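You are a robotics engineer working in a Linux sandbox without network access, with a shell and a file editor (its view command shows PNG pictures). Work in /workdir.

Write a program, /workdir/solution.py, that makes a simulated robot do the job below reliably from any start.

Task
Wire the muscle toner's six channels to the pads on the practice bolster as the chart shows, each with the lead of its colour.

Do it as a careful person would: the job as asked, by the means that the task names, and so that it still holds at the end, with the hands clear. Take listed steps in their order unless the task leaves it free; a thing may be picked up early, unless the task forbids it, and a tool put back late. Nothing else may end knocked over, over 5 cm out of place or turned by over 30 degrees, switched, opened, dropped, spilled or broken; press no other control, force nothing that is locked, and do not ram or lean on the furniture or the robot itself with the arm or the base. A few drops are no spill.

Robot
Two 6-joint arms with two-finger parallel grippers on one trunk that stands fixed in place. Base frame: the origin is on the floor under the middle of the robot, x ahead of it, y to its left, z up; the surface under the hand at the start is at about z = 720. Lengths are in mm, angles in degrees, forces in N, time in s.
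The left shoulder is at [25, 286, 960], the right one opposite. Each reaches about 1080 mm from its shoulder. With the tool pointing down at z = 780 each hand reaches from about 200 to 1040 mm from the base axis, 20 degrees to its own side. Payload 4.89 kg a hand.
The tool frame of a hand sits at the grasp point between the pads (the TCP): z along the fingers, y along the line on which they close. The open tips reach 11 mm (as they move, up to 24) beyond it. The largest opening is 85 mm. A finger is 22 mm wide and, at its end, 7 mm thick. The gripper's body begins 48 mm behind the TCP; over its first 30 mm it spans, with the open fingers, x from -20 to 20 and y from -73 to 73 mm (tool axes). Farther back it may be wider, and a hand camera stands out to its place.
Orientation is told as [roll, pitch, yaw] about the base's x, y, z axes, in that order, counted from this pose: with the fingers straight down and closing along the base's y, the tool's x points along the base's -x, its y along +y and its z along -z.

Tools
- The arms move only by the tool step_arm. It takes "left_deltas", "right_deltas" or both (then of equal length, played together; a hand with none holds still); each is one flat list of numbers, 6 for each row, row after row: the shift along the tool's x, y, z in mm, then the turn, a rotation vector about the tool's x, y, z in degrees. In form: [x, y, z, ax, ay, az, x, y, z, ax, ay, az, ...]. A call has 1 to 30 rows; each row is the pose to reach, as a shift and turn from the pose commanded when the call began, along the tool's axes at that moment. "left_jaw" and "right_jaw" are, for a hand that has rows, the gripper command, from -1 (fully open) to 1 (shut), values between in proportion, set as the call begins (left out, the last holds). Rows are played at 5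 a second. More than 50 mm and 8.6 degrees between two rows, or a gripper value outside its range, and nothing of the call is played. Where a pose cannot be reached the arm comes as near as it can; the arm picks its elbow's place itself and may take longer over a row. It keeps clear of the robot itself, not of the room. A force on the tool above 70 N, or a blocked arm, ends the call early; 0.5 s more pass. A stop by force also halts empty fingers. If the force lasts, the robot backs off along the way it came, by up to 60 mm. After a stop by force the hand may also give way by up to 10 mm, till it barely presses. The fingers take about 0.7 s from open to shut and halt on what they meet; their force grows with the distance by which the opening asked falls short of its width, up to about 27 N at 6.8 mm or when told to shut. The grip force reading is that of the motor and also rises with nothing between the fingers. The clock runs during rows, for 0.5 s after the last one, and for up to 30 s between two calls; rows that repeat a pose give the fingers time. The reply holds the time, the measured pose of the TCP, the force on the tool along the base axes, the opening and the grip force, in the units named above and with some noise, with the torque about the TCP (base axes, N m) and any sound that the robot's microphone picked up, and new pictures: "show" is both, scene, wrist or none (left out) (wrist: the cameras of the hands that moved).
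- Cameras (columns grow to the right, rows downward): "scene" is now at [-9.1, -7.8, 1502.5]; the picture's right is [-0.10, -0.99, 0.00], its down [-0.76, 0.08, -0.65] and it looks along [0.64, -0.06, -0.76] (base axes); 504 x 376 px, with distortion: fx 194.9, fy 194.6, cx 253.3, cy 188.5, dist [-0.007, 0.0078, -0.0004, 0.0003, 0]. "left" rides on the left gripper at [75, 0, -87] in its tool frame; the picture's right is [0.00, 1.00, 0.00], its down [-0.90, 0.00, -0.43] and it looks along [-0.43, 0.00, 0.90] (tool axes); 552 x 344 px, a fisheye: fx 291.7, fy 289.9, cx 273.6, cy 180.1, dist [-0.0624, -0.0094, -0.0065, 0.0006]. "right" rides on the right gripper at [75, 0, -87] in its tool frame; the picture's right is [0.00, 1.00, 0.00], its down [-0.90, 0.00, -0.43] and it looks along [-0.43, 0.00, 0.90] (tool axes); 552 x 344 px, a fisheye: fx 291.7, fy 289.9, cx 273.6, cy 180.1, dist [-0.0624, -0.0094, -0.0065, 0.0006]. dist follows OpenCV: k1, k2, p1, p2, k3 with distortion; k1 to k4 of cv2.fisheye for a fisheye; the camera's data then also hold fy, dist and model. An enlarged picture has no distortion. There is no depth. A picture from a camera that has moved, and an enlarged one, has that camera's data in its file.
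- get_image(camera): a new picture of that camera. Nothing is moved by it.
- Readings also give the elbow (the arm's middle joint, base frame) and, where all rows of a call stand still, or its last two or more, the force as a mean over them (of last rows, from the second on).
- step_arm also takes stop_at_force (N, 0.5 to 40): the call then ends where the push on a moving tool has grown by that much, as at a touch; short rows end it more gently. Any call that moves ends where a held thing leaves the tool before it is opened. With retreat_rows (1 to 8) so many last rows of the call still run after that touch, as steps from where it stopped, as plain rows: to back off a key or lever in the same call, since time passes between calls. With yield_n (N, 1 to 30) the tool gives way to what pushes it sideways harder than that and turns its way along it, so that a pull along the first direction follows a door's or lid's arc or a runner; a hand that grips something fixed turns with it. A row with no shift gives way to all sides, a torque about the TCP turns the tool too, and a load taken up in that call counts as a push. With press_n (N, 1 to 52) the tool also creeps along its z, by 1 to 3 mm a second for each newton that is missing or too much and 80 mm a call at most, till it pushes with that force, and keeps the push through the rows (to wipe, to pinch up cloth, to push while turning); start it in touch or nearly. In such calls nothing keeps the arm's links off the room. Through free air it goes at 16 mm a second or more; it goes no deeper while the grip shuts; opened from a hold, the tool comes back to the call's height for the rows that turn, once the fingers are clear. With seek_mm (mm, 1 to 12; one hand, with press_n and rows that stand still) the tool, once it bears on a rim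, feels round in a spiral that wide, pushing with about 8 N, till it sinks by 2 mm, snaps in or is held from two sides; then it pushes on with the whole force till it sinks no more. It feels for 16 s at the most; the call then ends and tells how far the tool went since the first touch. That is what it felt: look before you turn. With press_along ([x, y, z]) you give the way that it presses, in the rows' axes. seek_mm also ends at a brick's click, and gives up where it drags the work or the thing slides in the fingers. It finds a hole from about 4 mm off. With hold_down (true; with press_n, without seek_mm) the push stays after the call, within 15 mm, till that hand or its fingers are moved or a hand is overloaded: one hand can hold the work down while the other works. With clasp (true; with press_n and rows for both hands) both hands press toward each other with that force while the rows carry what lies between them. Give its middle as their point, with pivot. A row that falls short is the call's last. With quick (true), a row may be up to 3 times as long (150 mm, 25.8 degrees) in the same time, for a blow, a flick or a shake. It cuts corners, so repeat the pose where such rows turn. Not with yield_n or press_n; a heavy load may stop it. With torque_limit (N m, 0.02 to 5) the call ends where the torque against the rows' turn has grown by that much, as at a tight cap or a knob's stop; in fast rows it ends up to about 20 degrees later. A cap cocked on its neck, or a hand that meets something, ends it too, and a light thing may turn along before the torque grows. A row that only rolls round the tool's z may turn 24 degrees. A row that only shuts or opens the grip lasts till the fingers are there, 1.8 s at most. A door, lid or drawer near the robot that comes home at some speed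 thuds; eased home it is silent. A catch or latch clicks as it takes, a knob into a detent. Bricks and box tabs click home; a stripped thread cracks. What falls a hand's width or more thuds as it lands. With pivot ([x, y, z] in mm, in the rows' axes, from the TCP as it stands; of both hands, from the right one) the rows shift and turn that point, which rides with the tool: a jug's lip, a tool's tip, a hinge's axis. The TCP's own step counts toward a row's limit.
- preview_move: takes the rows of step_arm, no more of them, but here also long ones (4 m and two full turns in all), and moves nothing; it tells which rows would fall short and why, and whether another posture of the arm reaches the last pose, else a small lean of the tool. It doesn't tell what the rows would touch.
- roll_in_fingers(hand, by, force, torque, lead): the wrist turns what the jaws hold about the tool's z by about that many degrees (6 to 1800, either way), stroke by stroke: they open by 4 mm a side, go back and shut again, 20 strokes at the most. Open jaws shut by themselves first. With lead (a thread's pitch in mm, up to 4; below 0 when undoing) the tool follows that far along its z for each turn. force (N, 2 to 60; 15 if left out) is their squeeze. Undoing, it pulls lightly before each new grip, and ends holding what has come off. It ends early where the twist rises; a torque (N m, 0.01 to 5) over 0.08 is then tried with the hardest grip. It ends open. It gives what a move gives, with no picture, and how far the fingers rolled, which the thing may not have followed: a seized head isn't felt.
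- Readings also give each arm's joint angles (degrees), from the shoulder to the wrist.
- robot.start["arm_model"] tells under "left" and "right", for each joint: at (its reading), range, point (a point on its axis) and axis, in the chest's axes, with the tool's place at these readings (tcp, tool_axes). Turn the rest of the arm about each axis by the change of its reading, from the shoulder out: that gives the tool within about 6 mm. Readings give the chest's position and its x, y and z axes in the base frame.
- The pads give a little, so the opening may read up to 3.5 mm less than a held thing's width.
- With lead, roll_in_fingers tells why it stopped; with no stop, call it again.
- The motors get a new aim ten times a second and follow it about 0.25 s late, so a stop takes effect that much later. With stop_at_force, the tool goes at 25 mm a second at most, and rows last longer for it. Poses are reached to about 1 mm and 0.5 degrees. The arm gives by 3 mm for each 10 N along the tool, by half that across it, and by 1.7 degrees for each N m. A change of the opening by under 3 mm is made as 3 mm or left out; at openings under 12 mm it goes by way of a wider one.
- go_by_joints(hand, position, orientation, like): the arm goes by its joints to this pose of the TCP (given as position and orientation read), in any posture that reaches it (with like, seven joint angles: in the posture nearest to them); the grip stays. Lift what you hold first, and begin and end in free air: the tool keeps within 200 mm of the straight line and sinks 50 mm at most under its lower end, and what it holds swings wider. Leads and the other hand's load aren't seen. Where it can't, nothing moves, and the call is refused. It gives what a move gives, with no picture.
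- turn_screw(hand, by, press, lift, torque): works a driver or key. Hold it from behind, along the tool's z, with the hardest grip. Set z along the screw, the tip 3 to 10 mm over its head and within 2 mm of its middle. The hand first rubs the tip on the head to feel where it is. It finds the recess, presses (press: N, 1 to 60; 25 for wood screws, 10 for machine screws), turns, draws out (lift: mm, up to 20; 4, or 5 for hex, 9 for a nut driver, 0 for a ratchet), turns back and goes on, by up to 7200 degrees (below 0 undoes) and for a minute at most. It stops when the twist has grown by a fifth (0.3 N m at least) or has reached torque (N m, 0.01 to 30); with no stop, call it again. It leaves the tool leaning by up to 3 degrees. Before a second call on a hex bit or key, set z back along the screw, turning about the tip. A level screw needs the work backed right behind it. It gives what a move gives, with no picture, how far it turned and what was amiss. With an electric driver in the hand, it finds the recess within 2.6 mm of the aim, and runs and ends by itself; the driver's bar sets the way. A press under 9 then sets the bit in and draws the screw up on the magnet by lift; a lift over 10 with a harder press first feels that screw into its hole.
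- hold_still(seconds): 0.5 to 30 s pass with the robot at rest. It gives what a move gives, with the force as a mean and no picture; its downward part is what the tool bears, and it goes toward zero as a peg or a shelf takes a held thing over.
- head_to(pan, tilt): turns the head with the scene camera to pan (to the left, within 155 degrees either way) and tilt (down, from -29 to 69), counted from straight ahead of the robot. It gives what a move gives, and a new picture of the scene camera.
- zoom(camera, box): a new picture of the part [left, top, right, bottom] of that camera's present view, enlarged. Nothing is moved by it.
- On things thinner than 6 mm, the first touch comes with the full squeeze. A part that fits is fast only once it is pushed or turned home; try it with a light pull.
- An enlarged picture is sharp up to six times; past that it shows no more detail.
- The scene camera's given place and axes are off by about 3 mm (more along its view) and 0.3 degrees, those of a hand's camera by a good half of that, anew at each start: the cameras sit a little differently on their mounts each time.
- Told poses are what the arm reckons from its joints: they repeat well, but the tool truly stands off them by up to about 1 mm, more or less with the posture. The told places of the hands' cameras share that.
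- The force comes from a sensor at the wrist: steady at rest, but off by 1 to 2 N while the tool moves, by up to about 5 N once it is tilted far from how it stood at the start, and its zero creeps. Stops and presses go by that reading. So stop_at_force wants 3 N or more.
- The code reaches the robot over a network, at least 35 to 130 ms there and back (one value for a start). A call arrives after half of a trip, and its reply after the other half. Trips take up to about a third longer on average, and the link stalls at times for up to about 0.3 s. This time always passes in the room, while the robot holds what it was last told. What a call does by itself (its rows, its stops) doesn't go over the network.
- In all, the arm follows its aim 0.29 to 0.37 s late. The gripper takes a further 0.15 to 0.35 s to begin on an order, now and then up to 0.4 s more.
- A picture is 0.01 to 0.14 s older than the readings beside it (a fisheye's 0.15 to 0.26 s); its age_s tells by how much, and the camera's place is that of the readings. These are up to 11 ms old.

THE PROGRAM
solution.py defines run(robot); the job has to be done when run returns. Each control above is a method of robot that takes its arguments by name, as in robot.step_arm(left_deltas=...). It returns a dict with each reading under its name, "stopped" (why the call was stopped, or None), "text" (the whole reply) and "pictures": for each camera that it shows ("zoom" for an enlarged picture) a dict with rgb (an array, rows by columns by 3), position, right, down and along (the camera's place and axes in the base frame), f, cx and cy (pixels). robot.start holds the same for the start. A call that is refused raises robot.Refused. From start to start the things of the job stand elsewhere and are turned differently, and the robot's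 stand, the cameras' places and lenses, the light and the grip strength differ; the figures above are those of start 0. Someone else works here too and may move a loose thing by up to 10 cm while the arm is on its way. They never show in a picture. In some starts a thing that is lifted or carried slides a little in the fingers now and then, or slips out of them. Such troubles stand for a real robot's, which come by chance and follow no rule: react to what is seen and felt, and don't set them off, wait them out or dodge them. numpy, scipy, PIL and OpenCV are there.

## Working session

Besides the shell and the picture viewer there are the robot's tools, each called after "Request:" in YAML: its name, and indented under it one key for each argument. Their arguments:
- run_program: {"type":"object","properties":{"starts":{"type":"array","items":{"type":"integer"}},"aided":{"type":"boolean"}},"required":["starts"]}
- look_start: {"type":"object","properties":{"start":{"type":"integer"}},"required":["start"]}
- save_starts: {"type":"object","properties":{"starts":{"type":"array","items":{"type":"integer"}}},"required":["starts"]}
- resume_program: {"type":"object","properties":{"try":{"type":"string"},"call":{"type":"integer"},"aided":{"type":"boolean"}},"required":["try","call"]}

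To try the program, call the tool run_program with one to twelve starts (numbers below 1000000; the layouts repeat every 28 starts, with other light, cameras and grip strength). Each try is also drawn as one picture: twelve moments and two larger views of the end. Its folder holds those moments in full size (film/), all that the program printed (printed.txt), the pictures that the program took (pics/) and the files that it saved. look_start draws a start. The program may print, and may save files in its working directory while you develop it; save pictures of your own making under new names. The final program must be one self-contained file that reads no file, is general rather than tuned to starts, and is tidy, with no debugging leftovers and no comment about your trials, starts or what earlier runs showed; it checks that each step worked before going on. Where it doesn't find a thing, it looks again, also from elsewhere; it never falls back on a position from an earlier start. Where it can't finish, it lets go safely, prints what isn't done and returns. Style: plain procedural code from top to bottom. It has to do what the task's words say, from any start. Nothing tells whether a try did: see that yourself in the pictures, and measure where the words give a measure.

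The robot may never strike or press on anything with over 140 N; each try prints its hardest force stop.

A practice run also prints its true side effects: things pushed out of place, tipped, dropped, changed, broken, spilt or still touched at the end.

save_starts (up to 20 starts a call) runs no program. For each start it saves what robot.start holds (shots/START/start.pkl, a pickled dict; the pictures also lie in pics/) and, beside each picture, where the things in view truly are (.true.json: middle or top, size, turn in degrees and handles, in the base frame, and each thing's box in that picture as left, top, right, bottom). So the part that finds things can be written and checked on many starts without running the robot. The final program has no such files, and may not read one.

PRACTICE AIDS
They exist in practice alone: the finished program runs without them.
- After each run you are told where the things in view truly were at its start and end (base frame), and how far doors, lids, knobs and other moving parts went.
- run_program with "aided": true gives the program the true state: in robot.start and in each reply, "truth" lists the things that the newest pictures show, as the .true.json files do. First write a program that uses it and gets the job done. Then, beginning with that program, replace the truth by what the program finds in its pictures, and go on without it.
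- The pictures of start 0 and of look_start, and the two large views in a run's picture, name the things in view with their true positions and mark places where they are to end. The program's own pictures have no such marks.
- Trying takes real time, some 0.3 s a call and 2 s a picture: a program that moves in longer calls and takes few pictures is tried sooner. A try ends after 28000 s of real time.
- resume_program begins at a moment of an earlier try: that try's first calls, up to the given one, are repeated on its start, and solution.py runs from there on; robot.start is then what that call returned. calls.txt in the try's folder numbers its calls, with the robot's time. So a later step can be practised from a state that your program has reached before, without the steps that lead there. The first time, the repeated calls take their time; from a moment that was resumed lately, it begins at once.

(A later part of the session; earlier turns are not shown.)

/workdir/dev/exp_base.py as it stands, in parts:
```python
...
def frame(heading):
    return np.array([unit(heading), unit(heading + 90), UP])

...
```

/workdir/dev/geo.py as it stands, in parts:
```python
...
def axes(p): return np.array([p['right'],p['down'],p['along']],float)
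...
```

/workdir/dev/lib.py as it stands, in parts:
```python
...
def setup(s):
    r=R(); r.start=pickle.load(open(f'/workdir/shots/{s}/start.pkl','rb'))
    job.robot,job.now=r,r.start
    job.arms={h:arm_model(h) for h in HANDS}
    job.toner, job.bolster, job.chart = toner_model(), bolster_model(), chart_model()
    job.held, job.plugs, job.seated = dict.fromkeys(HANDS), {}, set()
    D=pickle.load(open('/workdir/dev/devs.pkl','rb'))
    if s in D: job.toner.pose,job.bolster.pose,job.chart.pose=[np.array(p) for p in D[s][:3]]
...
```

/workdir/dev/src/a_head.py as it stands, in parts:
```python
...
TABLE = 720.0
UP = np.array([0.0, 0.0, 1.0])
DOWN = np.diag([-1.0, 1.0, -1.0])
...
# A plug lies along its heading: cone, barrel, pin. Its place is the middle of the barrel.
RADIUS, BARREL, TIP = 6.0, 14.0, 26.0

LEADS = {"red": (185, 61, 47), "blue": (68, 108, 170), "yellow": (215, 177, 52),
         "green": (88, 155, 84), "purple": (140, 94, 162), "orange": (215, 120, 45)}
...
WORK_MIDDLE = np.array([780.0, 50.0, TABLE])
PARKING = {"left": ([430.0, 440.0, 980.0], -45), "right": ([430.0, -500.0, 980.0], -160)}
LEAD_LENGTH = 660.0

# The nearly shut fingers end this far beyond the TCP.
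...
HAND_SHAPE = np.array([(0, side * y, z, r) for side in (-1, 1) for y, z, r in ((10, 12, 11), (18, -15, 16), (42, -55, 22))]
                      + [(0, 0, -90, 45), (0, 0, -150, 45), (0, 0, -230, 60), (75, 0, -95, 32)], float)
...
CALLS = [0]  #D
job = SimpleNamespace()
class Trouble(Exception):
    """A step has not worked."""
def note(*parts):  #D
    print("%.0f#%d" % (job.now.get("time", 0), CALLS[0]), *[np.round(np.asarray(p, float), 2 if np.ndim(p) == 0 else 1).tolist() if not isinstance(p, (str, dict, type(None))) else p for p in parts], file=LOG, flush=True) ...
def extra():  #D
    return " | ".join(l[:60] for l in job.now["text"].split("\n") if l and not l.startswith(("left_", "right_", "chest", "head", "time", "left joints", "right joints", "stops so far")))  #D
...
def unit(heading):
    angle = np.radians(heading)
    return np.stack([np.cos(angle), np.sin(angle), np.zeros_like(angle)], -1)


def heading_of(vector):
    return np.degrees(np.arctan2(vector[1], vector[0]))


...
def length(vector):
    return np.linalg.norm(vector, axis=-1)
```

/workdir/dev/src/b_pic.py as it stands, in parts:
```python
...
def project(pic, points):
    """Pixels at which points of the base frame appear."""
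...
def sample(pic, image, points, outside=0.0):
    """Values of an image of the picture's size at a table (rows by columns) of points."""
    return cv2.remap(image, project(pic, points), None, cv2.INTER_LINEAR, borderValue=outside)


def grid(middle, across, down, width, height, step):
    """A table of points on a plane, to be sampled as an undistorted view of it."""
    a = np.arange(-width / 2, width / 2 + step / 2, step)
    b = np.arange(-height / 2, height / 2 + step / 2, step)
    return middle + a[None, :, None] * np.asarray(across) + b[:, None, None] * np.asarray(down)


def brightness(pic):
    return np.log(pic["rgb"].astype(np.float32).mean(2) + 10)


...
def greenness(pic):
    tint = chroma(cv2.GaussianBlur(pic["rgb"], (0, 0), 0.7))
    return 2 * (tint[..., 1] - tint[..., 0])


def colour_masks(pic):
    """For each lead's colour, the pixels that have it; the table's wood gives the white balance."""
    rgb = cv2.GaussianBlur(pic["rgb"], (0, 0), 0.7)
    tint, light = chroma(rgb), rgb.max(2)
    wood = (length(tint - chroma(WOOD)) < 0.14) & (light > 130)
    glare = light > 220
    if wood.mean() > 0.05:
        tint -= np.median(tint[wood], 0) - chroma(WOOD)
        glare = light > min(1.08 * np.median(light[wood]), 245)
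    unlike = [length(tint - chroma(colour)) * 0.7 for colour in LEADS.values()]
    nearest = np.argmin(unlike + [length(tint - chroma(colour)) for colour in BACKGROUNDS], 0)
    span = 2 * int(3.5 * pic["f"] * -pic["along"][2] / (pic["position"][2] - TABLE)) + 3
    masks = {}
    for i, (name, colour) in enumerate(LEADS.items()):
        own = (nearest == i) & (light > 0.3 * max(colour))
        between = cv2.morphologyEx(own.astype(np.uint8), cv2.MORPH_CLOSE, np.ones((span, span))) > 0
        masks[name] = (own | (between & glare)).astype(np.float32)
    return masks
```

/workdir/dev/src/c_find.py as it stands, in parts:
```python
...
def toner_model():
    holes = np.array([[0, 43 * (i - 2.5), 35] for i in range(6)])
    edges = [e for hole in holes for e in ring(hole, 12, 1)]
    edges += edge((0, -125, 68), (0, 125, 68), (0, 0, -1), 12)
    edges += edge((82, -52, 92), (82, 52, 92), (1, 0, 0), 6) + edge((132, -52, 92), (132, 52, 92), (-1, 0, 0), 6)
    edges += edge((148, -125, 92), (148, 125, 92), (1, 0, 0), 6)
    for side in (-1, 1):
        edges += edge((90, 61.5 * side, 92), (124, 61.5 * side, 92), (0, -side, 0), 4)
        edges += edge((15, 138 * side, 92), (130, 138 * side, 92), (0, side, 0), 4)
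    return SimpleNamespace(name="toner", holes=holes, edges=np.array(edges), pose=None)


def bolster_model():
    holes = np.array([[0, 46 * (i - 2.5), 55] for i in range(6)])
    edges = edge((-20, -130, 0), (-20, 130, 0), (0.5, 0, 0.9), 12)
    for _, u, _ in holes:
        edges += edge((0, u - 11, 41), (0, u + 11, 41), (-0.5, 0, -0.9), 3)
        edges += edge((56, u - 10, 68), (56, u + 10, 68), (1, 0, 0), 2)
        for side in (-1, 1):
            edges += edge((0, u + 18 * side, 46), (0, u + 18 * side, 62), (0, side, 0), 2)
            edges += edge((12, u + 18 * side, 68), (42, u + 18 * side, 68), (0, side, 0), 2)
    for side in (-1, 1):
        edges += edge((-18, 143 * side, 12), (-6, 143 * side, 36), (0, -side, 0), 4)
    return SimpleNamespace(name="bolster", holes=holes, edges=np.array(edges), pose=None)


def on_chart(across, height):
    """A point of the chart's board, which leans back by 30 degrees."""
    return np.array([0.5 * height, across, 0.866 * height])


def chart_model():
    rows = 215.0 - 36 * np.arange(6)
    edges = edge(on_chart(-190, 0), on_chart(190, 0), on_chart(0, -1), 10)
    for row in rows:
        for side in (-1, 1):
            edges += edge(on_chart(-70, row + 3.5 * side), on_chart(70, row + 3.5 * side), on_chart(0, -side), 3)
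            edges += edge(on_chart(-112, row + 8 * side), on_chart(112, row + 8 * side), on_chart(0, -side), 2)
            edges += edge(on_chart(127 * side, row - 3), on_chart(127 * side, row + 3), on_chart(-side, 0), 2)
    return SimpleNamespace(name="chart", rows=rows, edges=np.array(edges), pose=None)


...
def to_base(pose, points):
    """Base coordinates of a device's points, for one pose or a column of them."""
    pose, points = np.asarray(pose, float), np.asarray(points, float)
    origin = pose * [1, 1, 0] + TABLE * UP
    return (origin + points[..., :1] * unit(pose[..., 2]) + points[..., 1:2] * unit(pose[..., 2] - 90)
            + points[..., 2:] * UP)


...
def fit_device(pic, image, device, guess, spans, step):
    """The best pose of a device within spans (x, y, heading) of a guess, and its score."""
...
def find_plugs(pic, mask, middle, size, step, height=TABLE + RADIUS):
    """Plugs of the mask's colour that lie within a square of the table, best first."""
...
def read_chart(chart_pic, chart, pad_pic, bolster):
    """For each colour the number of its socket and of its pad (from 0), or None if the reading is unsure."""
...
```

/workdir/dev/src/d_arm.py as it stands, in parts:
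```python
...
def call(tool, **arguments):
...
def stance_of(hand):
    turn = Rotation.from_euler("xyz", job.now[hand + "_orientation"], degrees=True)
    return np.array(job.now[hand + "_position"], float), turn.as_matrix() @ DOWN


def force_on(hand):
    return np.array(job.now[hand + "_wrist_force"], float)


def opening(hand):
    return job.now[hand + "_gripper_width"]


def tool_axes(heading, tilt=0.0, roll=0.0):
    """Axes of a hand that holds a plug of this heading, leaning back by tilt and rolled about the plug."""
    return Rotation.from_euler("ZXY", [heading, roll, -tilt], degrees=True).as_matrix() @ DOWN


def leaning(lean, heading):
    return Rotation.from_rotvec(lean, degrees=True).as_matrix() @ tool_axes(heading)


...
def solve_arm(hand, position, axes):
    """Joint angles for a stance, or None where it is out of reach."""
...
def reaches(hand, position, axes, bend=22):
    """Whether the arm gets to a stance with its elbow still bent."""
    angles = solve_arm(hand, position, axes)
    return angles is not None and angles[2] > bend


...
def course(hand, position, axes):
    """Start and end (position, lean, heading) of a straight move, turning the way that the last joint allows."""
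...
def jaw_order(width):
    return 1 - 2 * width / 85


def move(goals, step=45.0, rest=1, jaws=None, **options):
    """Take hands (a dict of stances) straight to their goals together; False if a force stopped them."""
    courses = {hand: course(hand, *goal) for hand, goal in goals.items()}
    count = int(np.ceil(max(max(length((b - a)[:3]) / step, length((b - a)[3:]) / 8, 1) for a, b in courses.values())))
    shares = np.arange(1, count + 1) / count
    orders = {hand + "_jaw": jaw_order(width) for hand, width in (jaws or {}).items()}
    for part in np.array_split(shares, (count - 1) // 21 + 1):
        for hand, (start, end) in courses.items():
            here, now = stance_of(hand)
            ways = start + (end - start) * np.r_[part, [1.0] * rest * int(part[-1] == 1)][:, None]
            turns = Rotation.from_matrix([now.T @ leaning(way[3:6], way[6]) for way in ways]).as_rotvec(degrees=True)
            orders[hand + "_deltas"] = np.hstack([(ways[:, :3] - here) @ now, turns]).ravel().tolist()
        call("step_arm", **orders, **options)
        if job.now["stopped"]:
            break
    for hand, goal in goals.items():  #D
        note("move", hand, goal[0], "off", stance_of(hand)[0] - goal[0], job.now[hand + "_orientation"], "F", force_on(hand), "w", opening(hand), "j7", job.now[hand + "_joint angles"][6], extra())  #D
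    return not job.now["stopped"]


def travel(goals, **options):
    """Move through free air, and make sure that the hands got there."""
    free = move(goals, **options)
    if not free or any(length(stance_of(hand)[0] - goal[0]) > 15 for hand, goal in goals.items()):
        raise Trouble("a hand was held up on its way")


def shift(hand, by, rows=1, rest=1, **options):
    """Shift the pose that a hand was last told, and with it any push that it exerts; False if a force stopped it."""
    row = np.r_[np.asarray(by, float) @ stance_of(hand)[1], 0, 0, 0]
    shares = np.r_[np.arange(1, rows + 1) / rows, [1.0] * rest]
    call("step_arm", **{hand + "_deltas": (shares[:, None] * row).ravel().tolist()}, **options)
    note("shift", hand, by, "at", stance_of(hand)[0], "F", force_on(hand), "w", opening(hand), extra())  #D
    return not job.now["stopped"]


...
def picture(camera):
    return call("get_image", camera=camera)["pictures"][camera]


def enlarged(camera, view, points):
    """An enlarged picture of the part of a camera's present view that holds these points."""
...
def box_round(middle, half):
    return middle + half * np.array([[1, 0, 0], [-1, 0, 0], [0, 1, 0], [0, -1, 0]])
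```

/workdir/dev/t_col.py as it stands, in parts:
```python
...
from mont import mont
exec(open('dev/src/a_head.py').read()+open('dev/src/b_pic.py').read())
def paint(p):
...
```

```bash
cd /workdir; python - <<'E'
import re
p='dev/src/d_arm.py'; s=open(p).read()
old=s[s.index('def move(goals'):s.index('def travel(')]
new='''def move(goals, step=45.0, rest=1, jaws=None, gently=False, **options):
    """Take hands (a dict of stances) straight to their goals together; False if something stopped them."""
    courses = {hand: course(hand, *goal) for hand, goal in goals.items()}
    count = max(max(length((b - a)[:3]) / step, length((b - a)[3:]) / 8, 1) for a, b in courses.values())
    shares = np.linspace(0, 1, int(np.ceil(count * (1.6 if gently else 1))) + 1)[1:]
    if gently:
        shares = (1 - np.cos(np.pi * shares)) / 2
    orders = {hand + "_jaw": jaw_order(width) for hand, width in (jaws or {}).items()}
    for part in np.array_split(shares, (len(shares) - 1) // 27 + 1):
        for hand, (start, end) in courses.items():
            here, now = stance_of(hand)
            ways = start + (end - start) * np.r_[part, [1.0] * rest * int(part[-1] == 1)][:, None]
            turns = Rotation.from_matrix([now.T @ leaning(way[3:6], way[6]) for way in ways]).as_rotvec(degrees=True)
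            orders[hand + "_deltas"] = np.hstack([(ways[:, :3] - here) @ now, turns]).ravel().tolist()
        call("step_arm", **orders, **options)
        if job.now["stopped"]:
            break
    for hand, goal in goals.items():  #D
        note("  move", hand, goal[0].round(), "off", stance_of(hand)[0] - goal[0], np.round(job.now[hand + "_orientation"]), "F", force_on(hand), "w", opening(hand), "j7", job.now[hand + "_joint angles"][6], extra())  #D
    return not job.now["stopped"]


'''
s=s.replace(old,new)
s=s.replace('note("shift", hand','note("  shift", hand')
s=s.replace('''def tool_axes(heading, tilt=0.0, roll=0.0):
    """Axes of a hand that holds a plug of this heading, leaning back by tilt and rolled about the plug."""
    return Rotation.from_euler("ZXY", [heading, roll, -tilt], degrees=True).as_matrix() @ DOWN


def leaning(lean, heading):
    return Rotation.from_rotvec(lean, degrees=True).as_matrix() @ tool_axes(heading)
''','''def tool_axes(heading, lean=(0, 0, 0)):
    """Axes of a hand that stands upright across a plug of this heading and is then leant by a rotation vector."""
    turn = Rotation.from_rotvec(lean, degrees=True) * Rotation.from_euler("z", heading, degrees=True)
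    return turn.as_matrix() @ DOWN
''')
s=s.replace('now.T @ leaning(way[3:6], way[6])','now.T @ tool_axes(way[6], way[3:6])')
open(p,'w').write(s)
p='dev/src/a_head.py'; s=open(p).read()
s=s.replace('"right": ([430.0, -500.0, 980.0], -160)','"right": ([400.0, -560.0, 980.0], -160)')
s=s.replace('l[:60]','l[:110]')
open(p,'w').write(s)
E
cat > dev/src/e_look.py <<'E'
# ---------------------------------------------------------------- looking round

def park(*hands):
    """Take empty hands up and out of the head camera's view of the table."""
    low = {hand: stance_of(hand) for hand in hands if stance_of(hand)[0][2] < TABLE + 130}
    if low:
        travel({hand: (position - 100 * axes[:, 2], axes) for hand, (position, axes) in low.items()}, rest=0)
    goals = {hand: (np.array(PARKING[hand][0]), tool_axes(PARKING[hand][1])) for hand in hands}
    goals = {hand: goal for hand, goal in goals.items() if length(goal[0] - stance_of(hand)[0]) > 10}
    if goals:
        travel(goals, rest=0)


def locate(device, view, whole):
    """Find a device anywhere in the picture of the whole table, then closely; returns the close picture."""
    rough, _ = fit_device(whole, device.look(whole), device, np.r_[WORK_MIDDLE[:2], 0], (420, 550, 90), 11)
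    middle = to_base(rough, device.edges[:, :3].mean(0))
    close = enlarged("scene", view, box_round(middle, 230 if device is job.chart else 190))
    device.pose, score = fit_device(close, device.look(close), device, rough, (70, 70, 12), 5)
    note("locate", device.name, rough, device.pose, score)  #D
    if score < 0.3:
        raise Trouble(f"the {device.name} is not in sight")
    return close


def survey():
    """Find the toner, the bolster, the chart and the mat, and read which lead goes where."""
    for pan, tilt in ((0, 50), (15, 42), (-15, 42)):
        view = call("head_to", pan=pan, tilt=tilt)["pictures"]["scene"]
        whole = enlarged("scene", view, np.vstack([box_round(WORK_MIDDLE + z * UP, 520) for z in (0, 100)]))
        try:
            locate(job.toner, view, whole)
            pads = locate(job.bolster, view, whole)
            job.wiring = job.wiring or read_chart(locate(job.chart, view, whole), job.chart, pads, job.bolster)
        except Trouble:
            continue
        guess = np.r_[to_base(job.bolster.pose, (-160, -135, 0))[:2], job.bolster.pose[2]]
        job.mat.pose, score = fit_device(whole, greenness(whole), job.mat, guess, (150, 150, 20), 8)
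        note("mat", job.mat.pose, score, job.wiring)  #D
        if job.wiring and score > 0.15:
            return
    raise Trouble("the toner, the bolster, the chart and the mat could not all be made out")


def to_device(device, points):
    away = points - to_base(device.pose, np.zeros(3))
    return np.stack([away @ unit(device.pose[2]), away @ unit(device.pose[2] - 90), away[..., 2]], -1)


def room_round(points):
    """Distance from each point to the nearest of the toner, the bolster and the chart's board."""
    def from_box(local, low, high):
        return length(np.maximum(np.maximum(low - local, local - high), 0))

    board = to_device(job.chart, points) @ np.array([[0.866, 0, -0.5], on_chart(1, 0), on_chart(0, 1)]).T
    bolster = to_device(job.bolster, points)
    return np.min([from_box(to_device(job.toner, points), (0, -139, 0), (149, 139, 92)),
                   from_box(bolster, (-16, -157, 0), (72, 157, 42)), from_box(bolster, (0, -133, 0), (56, 133, 69)),
                   from_box(board, (-3, -210, 0), (3, 210, 300))], 0)


def room_to_edge(points):
    """How far each point lies inside the table's front and right edges."""
    local = to_device(job.mat, points)
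    return np.minimum(local[..., 0] - TABLE_FRONT, TABLE_RIGHT - local[..., 1])


def hole_of(device, colour):
    return device.holes[job.wiring[colour][device is job.bolster]]


def seat(device, colour, back=0.0, up=0.0):
    """The place of a lead's plug when it is home in a device, or that far before and above it."""
    return to_base(device.pose, hole_of(device, colour) + (-BARREL - back, 0, up))


def seated_in(colour):
    return [device for device in (job.toner, job.bolster) if (colour, device.name) in job.seated]


def lead_masks(pic):
    """The colour masks without the chart's print and without broad patches, which are no leads."""
    masks = colour_masks(pic)
    board = np.zeros(pic["rgb"].shape[:2], np.uint8)
    outline = [on_chart(across, height) for across in np.linspace(-175, 175, 8) for height in (15, 125, 235)]
    outline = to_base(job.chart.pose, outline)
    outline = outline[(outline - pic["position"]) @ pic["along"] > 20]
    if len(outline):
        cv2.fillConvexPoly(board, cv2.convexHull(project(pic, outline).astype(np.int32)), 1)
    broad = np.ones((int(22 * pixels_per_mm(pic)),) * 2)
    for mask in masks.values():
        mask[(board > 0) | (cv2.dilate(cv2.morphologyEx(mask, cv2.MORPH_OPEN, broad), broad) > 0)] = 0
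    return masks


def loose_plugs(pic, masks, colour, middle, size, step):
    """A lead's plugs that lie on the table, best first."""
    plugs = []
    for plug in find_plugs(pic, masks[colour], middle, size, step):
        sight = np.asarray(pic["position"]) - plug.place
        line = plug.place + np.arange(0, 300, 4)[:, None] * sight / sight[2]
        seated = any(length(line - seat(device, colour)).min() < 22 for device in seated_in(colour))
        if plug.score > 0.5 and not seated and room_round(line).min() > 0 and room_to_edge(plug.place) > -10:
            plug.colour = colour
            plugs.append(plug)
    return plugs


def table_picture():
    """One large picture of the work, put together from enlarged parts of the head camera's view."""
    view = picture("scene")
    parts = [((300, 60, 0), 700), ((110, -260, 0), 250), ((110, 90, 0), 250), ((120, 440, 0), 240), ((480, 450, 0), 290)]
    tiles = [enlarged("scene", view, box_round(to_base(job.mat.pose, middle), half)) for middle, half in parts]
    pic = {key: tiles[0][key] for key in ("position", "right", "down", "along")}
    scale = 1100 / tiles[0]["f"]
    height, width = (scale * np.array(tiles[0]["rgb"].shape[:2])).astype(int)
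    pic.update(f=1100.0, cx=scale * tiles[0]["cx"], cy=scale * tiles[0]["cy"], rgb=np.zeros((height, width, 3), np.uint8))
    for tile in tiles:
        ratio = pic["f"] / tile["f"]
        warp = np.array([[ratio, 0, pic["cx"] - ratio * tile["cx"]], [0, ratio, pic["cy"] - ratio * tile["cy"]]])
        cv2.warpAffine(tile["rgb"], warp, (width, height), pic["rgb"], borderMode=cv2.BORDER_TRANSPARENT)
    return pic


def fit_again(pic, device, hidden, reach=110):
    """Find a device near its last place in a picture, of which some pixels are hidden; False if it is not there."""
    image = device.look(pic)
    image[hidden > 0] = np.nan
    pose, score = fit_device(pic, image, device, device.pose, (reach, reach, 12), 5)
    note("fit", device.name, pose, "by", pose - device.pose, "score", score)  #D
    if score > 0.15:
        device.pose = pose
    return score > 0.15


def look_over_table():
    """Bring the places of the devices, the leads and the loose plugs up to date."""
    job.view = pic = table_picture()
    leads = cv2.dilate(sum(lead_masks(pic).values()), None)
    if not all([fit_again(pic, device, leads) for device in (job.toner, job.bolster, job.chart)]):
        survey()
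        job.view = pic = table_picture()
    job.masks = lead_masks(pic)
    middle = to_base(job.mat.pose, (300, 60, 0))
    job.plugs = [plug for colour in LEADS
                 for plug in loose_plugs(pic, job.masks, colour, middle, 1300, 1.2)[:2 - len(seated_in(colour))]]
    keep_view()  #D


def keep_view():  #D
    import pickle  #D
    im = job.view["rgb"][:, :, ::-1]  #D
    with open("view_%03d.pkl" % CALLS[0], "wb") as f:  #D
        pickle.dump((dict(job.view, rgb=cv2.imencode(".png", im)[1]), [d.pose for d in (job.toner, job.bolster, job.chart, job.mat)], job.wiring, job.seated, [vars(p) for p in job.plugs]), f)  #D
def clear_spot(near, colour):
    """A spot near a point where the left hand can take a plug that lies clear of other leads, devices and edges."""
    heading = job.mat.pose[2]
    points = grid(to_base(job.mat.pose, (130, 100, 0)), unit(heading - 90), unit(heading), 1000, 300, 2.0)
    others = sample(job.view, sum(mask for name, mask in job.masks.items() if name != colour), points)
    room = 2.0 * cv2.distanceTransform((cv2.blur(others, (3, 3)) < 0.3).astype(np.uint8), cv2.DIST_L2, 5)
    worth = (np.minimum(room, 55) + 2 * np.minimum(room_round(points), 100) + 2 * np.minimum(room_to_edge(points), 80)
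             - length((points - near)[..., :2]) / 4
             - 2 * np.maximum(length((points - job.arms["left"].point[0])[..., :2]) - 840, 0))
    return points.reshape(-1, 3)[worth.argmax()]


E
git -C . status >/dev/null 2>&1; mv dev/src/e_task.py dev/e_task_v1b.py
python - <<'E'
p='/workdir/dev/src/c_find.py'; s=open(p).read()
s=s.replace('name="toner", holes=holes, edges=np.array(edges), pose=None','name="toner", holes=holes, edges=np.array(edges), look=brightness, pose=None')
s=s.replace('name="bolster", holes=holes, edges=np.array(edges), pose=None','name="bolster", holes=holes, edges=np.array(edges), look=brightness, pose=None')
s=s.replace('name="chart", rows=rows, edges=np.array(edges), pose=None','name="chart", rows=rows, edges=np.array(edges), look=paleness, pose=None')
open(p,'w').write(s)
p='/workdir/dev/src/b_pic.py'; s=open(p).read()
s=s.replace('''    span = 2 * int(3.5 * pic["f"] * -pic["along"][2] / (pic["position"][2] - TABLE)) + 3
''','''    span = 2 * int(3.5 * pixels_per_mm(pic)) + 3
''')
s=s.replace('''def brightness(pic):''','''def pixels_per_mm(pic):
    """The picture's scale where its middle shows the table."""
    return pic["f"] * -pic["along"][2] / (pic["position"][2] - TABLE)


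def brightness(pic):''')
open(p,'w').write(s)
p='/workdir/dev/src/a_head.py'; s=open(p).read()
s=s.replace('''LEAD_LENGTH = 660.0
''','''# The table's front and right edges in the mat's frame.
TABLE_FRONT, TABLE_RIGHT = -25.0, 595.0
''')
s=s.replace('''RADIUS, BARREL, TIP = 6.0, 14.0, 26.0
''','''RADIUS, BARREL, TIP = 6.0, 14.0, 26.0
LEAD_LENGTH = 660.0
''')
open(p,'w').write(s)
E
cat > dev/t_hold2.py <<'E'
exec(open('dev/lib.py').read())
def balls(st): return st[0]+HAND_SHAPE[:,:3]@st[1].T
def gap(a,b): return (length(balls(a)[:,None]-balls(b)[None])-HAND_SHAPE[:,3][:,None]-HAND_SHAPE[:,3][None]).min()
def lst(dev,i,back,up):
    place=to_base(dev.pose,dev.holes[i]+(-BARREL-back,0,up)); h=dev.pose[2]
    for roll in range(0,50,5):
        ax=tool_axes(h,roll*unit(h)); p=place-ax@np.array([-5,0,19.5])
        if reaches('left',p,ax): break
    return (p,ax),roll
for s in (1,2,3,5,7,12):
    setup(s); base=job.arms['right'].point[0]
    for dev in (job.toner,job.bolster):
        line='%d %s'%(s,dev.name[0])
        for i in (0,2,4,5):
            L,roll=lst(dev,i,0,0); H,r2=lst(dev,i,35,80)
            pt=(65,126,92) if dev is job.toner else dev.holes[min(i+3,5)]+(35,0,13)
            P=to_base(dev.pose,pt); line+=' | %d r%d/%d'%(i,roll,r2)
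            for turn in (8,35):
                d=heading_of(P-base)+turn
                ax=tool_axes(d+180,60*unit(d-90)); R_=(P-ax@np.array([-11,0,23.]),ax)
                q=solve_arm('right',*R_)
                line+=' g%d,%d %s'%(gap(L,R_),gap(H,R_),'--' if q is None else 'e%d j%d'%(q[2],q[5]))
        print(line)
E
python dev/t_hold2.py
```

```text
1 t | 0 r10/5 g163,198 e47 j169 g168,202 e35 j146 | 2 r0/0 g98,139 e47 j169 g103,145 e35 j146 | 4 r0/0 g40,72 e47 j169 g47,102 e35 j146 | 5 r0/0 g14,49 e47 j169 g32,80 e35 j146
1 b | 0 r0/0 g85,124 e100 j167 g90,134 e95 j140 | 2 r0/0 g85,123 e116 j165 g89,134 e111 j135 | 4 r0/0 g18,53 e116 j165 g31,73 e111 j135 | 5 r0/0 g-19,34 e116 j165 g10,55 e111 j135
2 t | 0 r20/15 g137,187 -- g141,192 -- | 2 r0/0 g99,142 -- g104,147 -- | 4 r0/0 g45,83 -- g49,104 -- | 5 r0/0 g25,59 -- g34,87 --
2 b | 0 r0/0 g86,126 e84 j168 g90,135 e78 j143 | 2 r0/0 g85,125 e102 j167 g90,134 e97 j139 | 4 r0/0 g20,56 e102 j167 g32,76 e97 j139 | 5 r0/0 g-15,38 e102 j167 g14,58 e97 j139
3 t | 0 r20/10 g134,192 e59 j169 g141,196 e49 j145 | 2 r0/0 g98,140 e59 j169 g103,145 e49 j145 | 4 r0/0 g41,74 e59 j169 g48,102 e49 j145 | 5 r0/0 g16,51 e59 j169 g33,82 e49 j145
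3 b | 0 r0/0 g84,122 e107 j166 g89,133 e102 j138 | 2 r0/0 g84,121 e122 j164 g89,133 e118 j132 | 4 r0/0 g16,49 e122 j164 g29,70 e118 j132 | 5 r0/0 g-23,30 e122 j164 g5,53 e118 j132
5 t | 0 r15/10 g158,194 e33 j170 g160,198 e12 j147 | 2 r0/0 g100,143 e33 j170 g105,147 e12 j147 | 4 r0/0 g45,87 e33 j170 g50,104 e12 j147 | 5 r0/0 g27,64 e33 j170 g34,89 e12 j147
5 b | 0 r0/0 g86,125 e93 j167 g90,135 e88 j141 | 2 r0/0 g85,125 e110 j166 g90,134 e105 j137 | 4 r0/0 g20,56 e110 j166 g32,75 e105 j137 | 5 r0/0 g-16,37 e110 j166 g13,57 e105 j137
7 t | 0 r25/20 g117,178 -- g123,185 -- | 2 r5/0 g94,142 -- g99,147 -- | 4 r0/0 g45,82 -- g49,103 -- | 5 r0/0 g24,59 -- g34,87 --
7 b | 0 r0/0 g85,125 e81 j168 g90,134 e75 j143 | 2 r0/0 g85,125 e100 j167 g90,134 e95 j140 | 4 r0/0 g20,55 e100 j167 g32,75 e95 j140 | 5 r0/0 g-16,37 e100 j167 g13,57 e95 j140
12 t | 0 r25/15 g116,186 e27 j170 g123,191 -- | 2 r5/0 g93,142 e27 j170 g98,146 -- | 4 r0/0 g43,78 e27 j170 g48,103 -- | 5 r0/0 g20,54 e27 j170 g33,85 --
12 b | 0 r0/0 g85,123 e91 j167 g89,134 e86 j141 | 2 r0/0 g85,123 e108 j166 g89,133 e104 j137 | 4 r0/0 g18,52 e108 j166 g30,73 e104 j137 | 5 r0/0 g-20,33 e108 j166 g8,55 e104 j137
```

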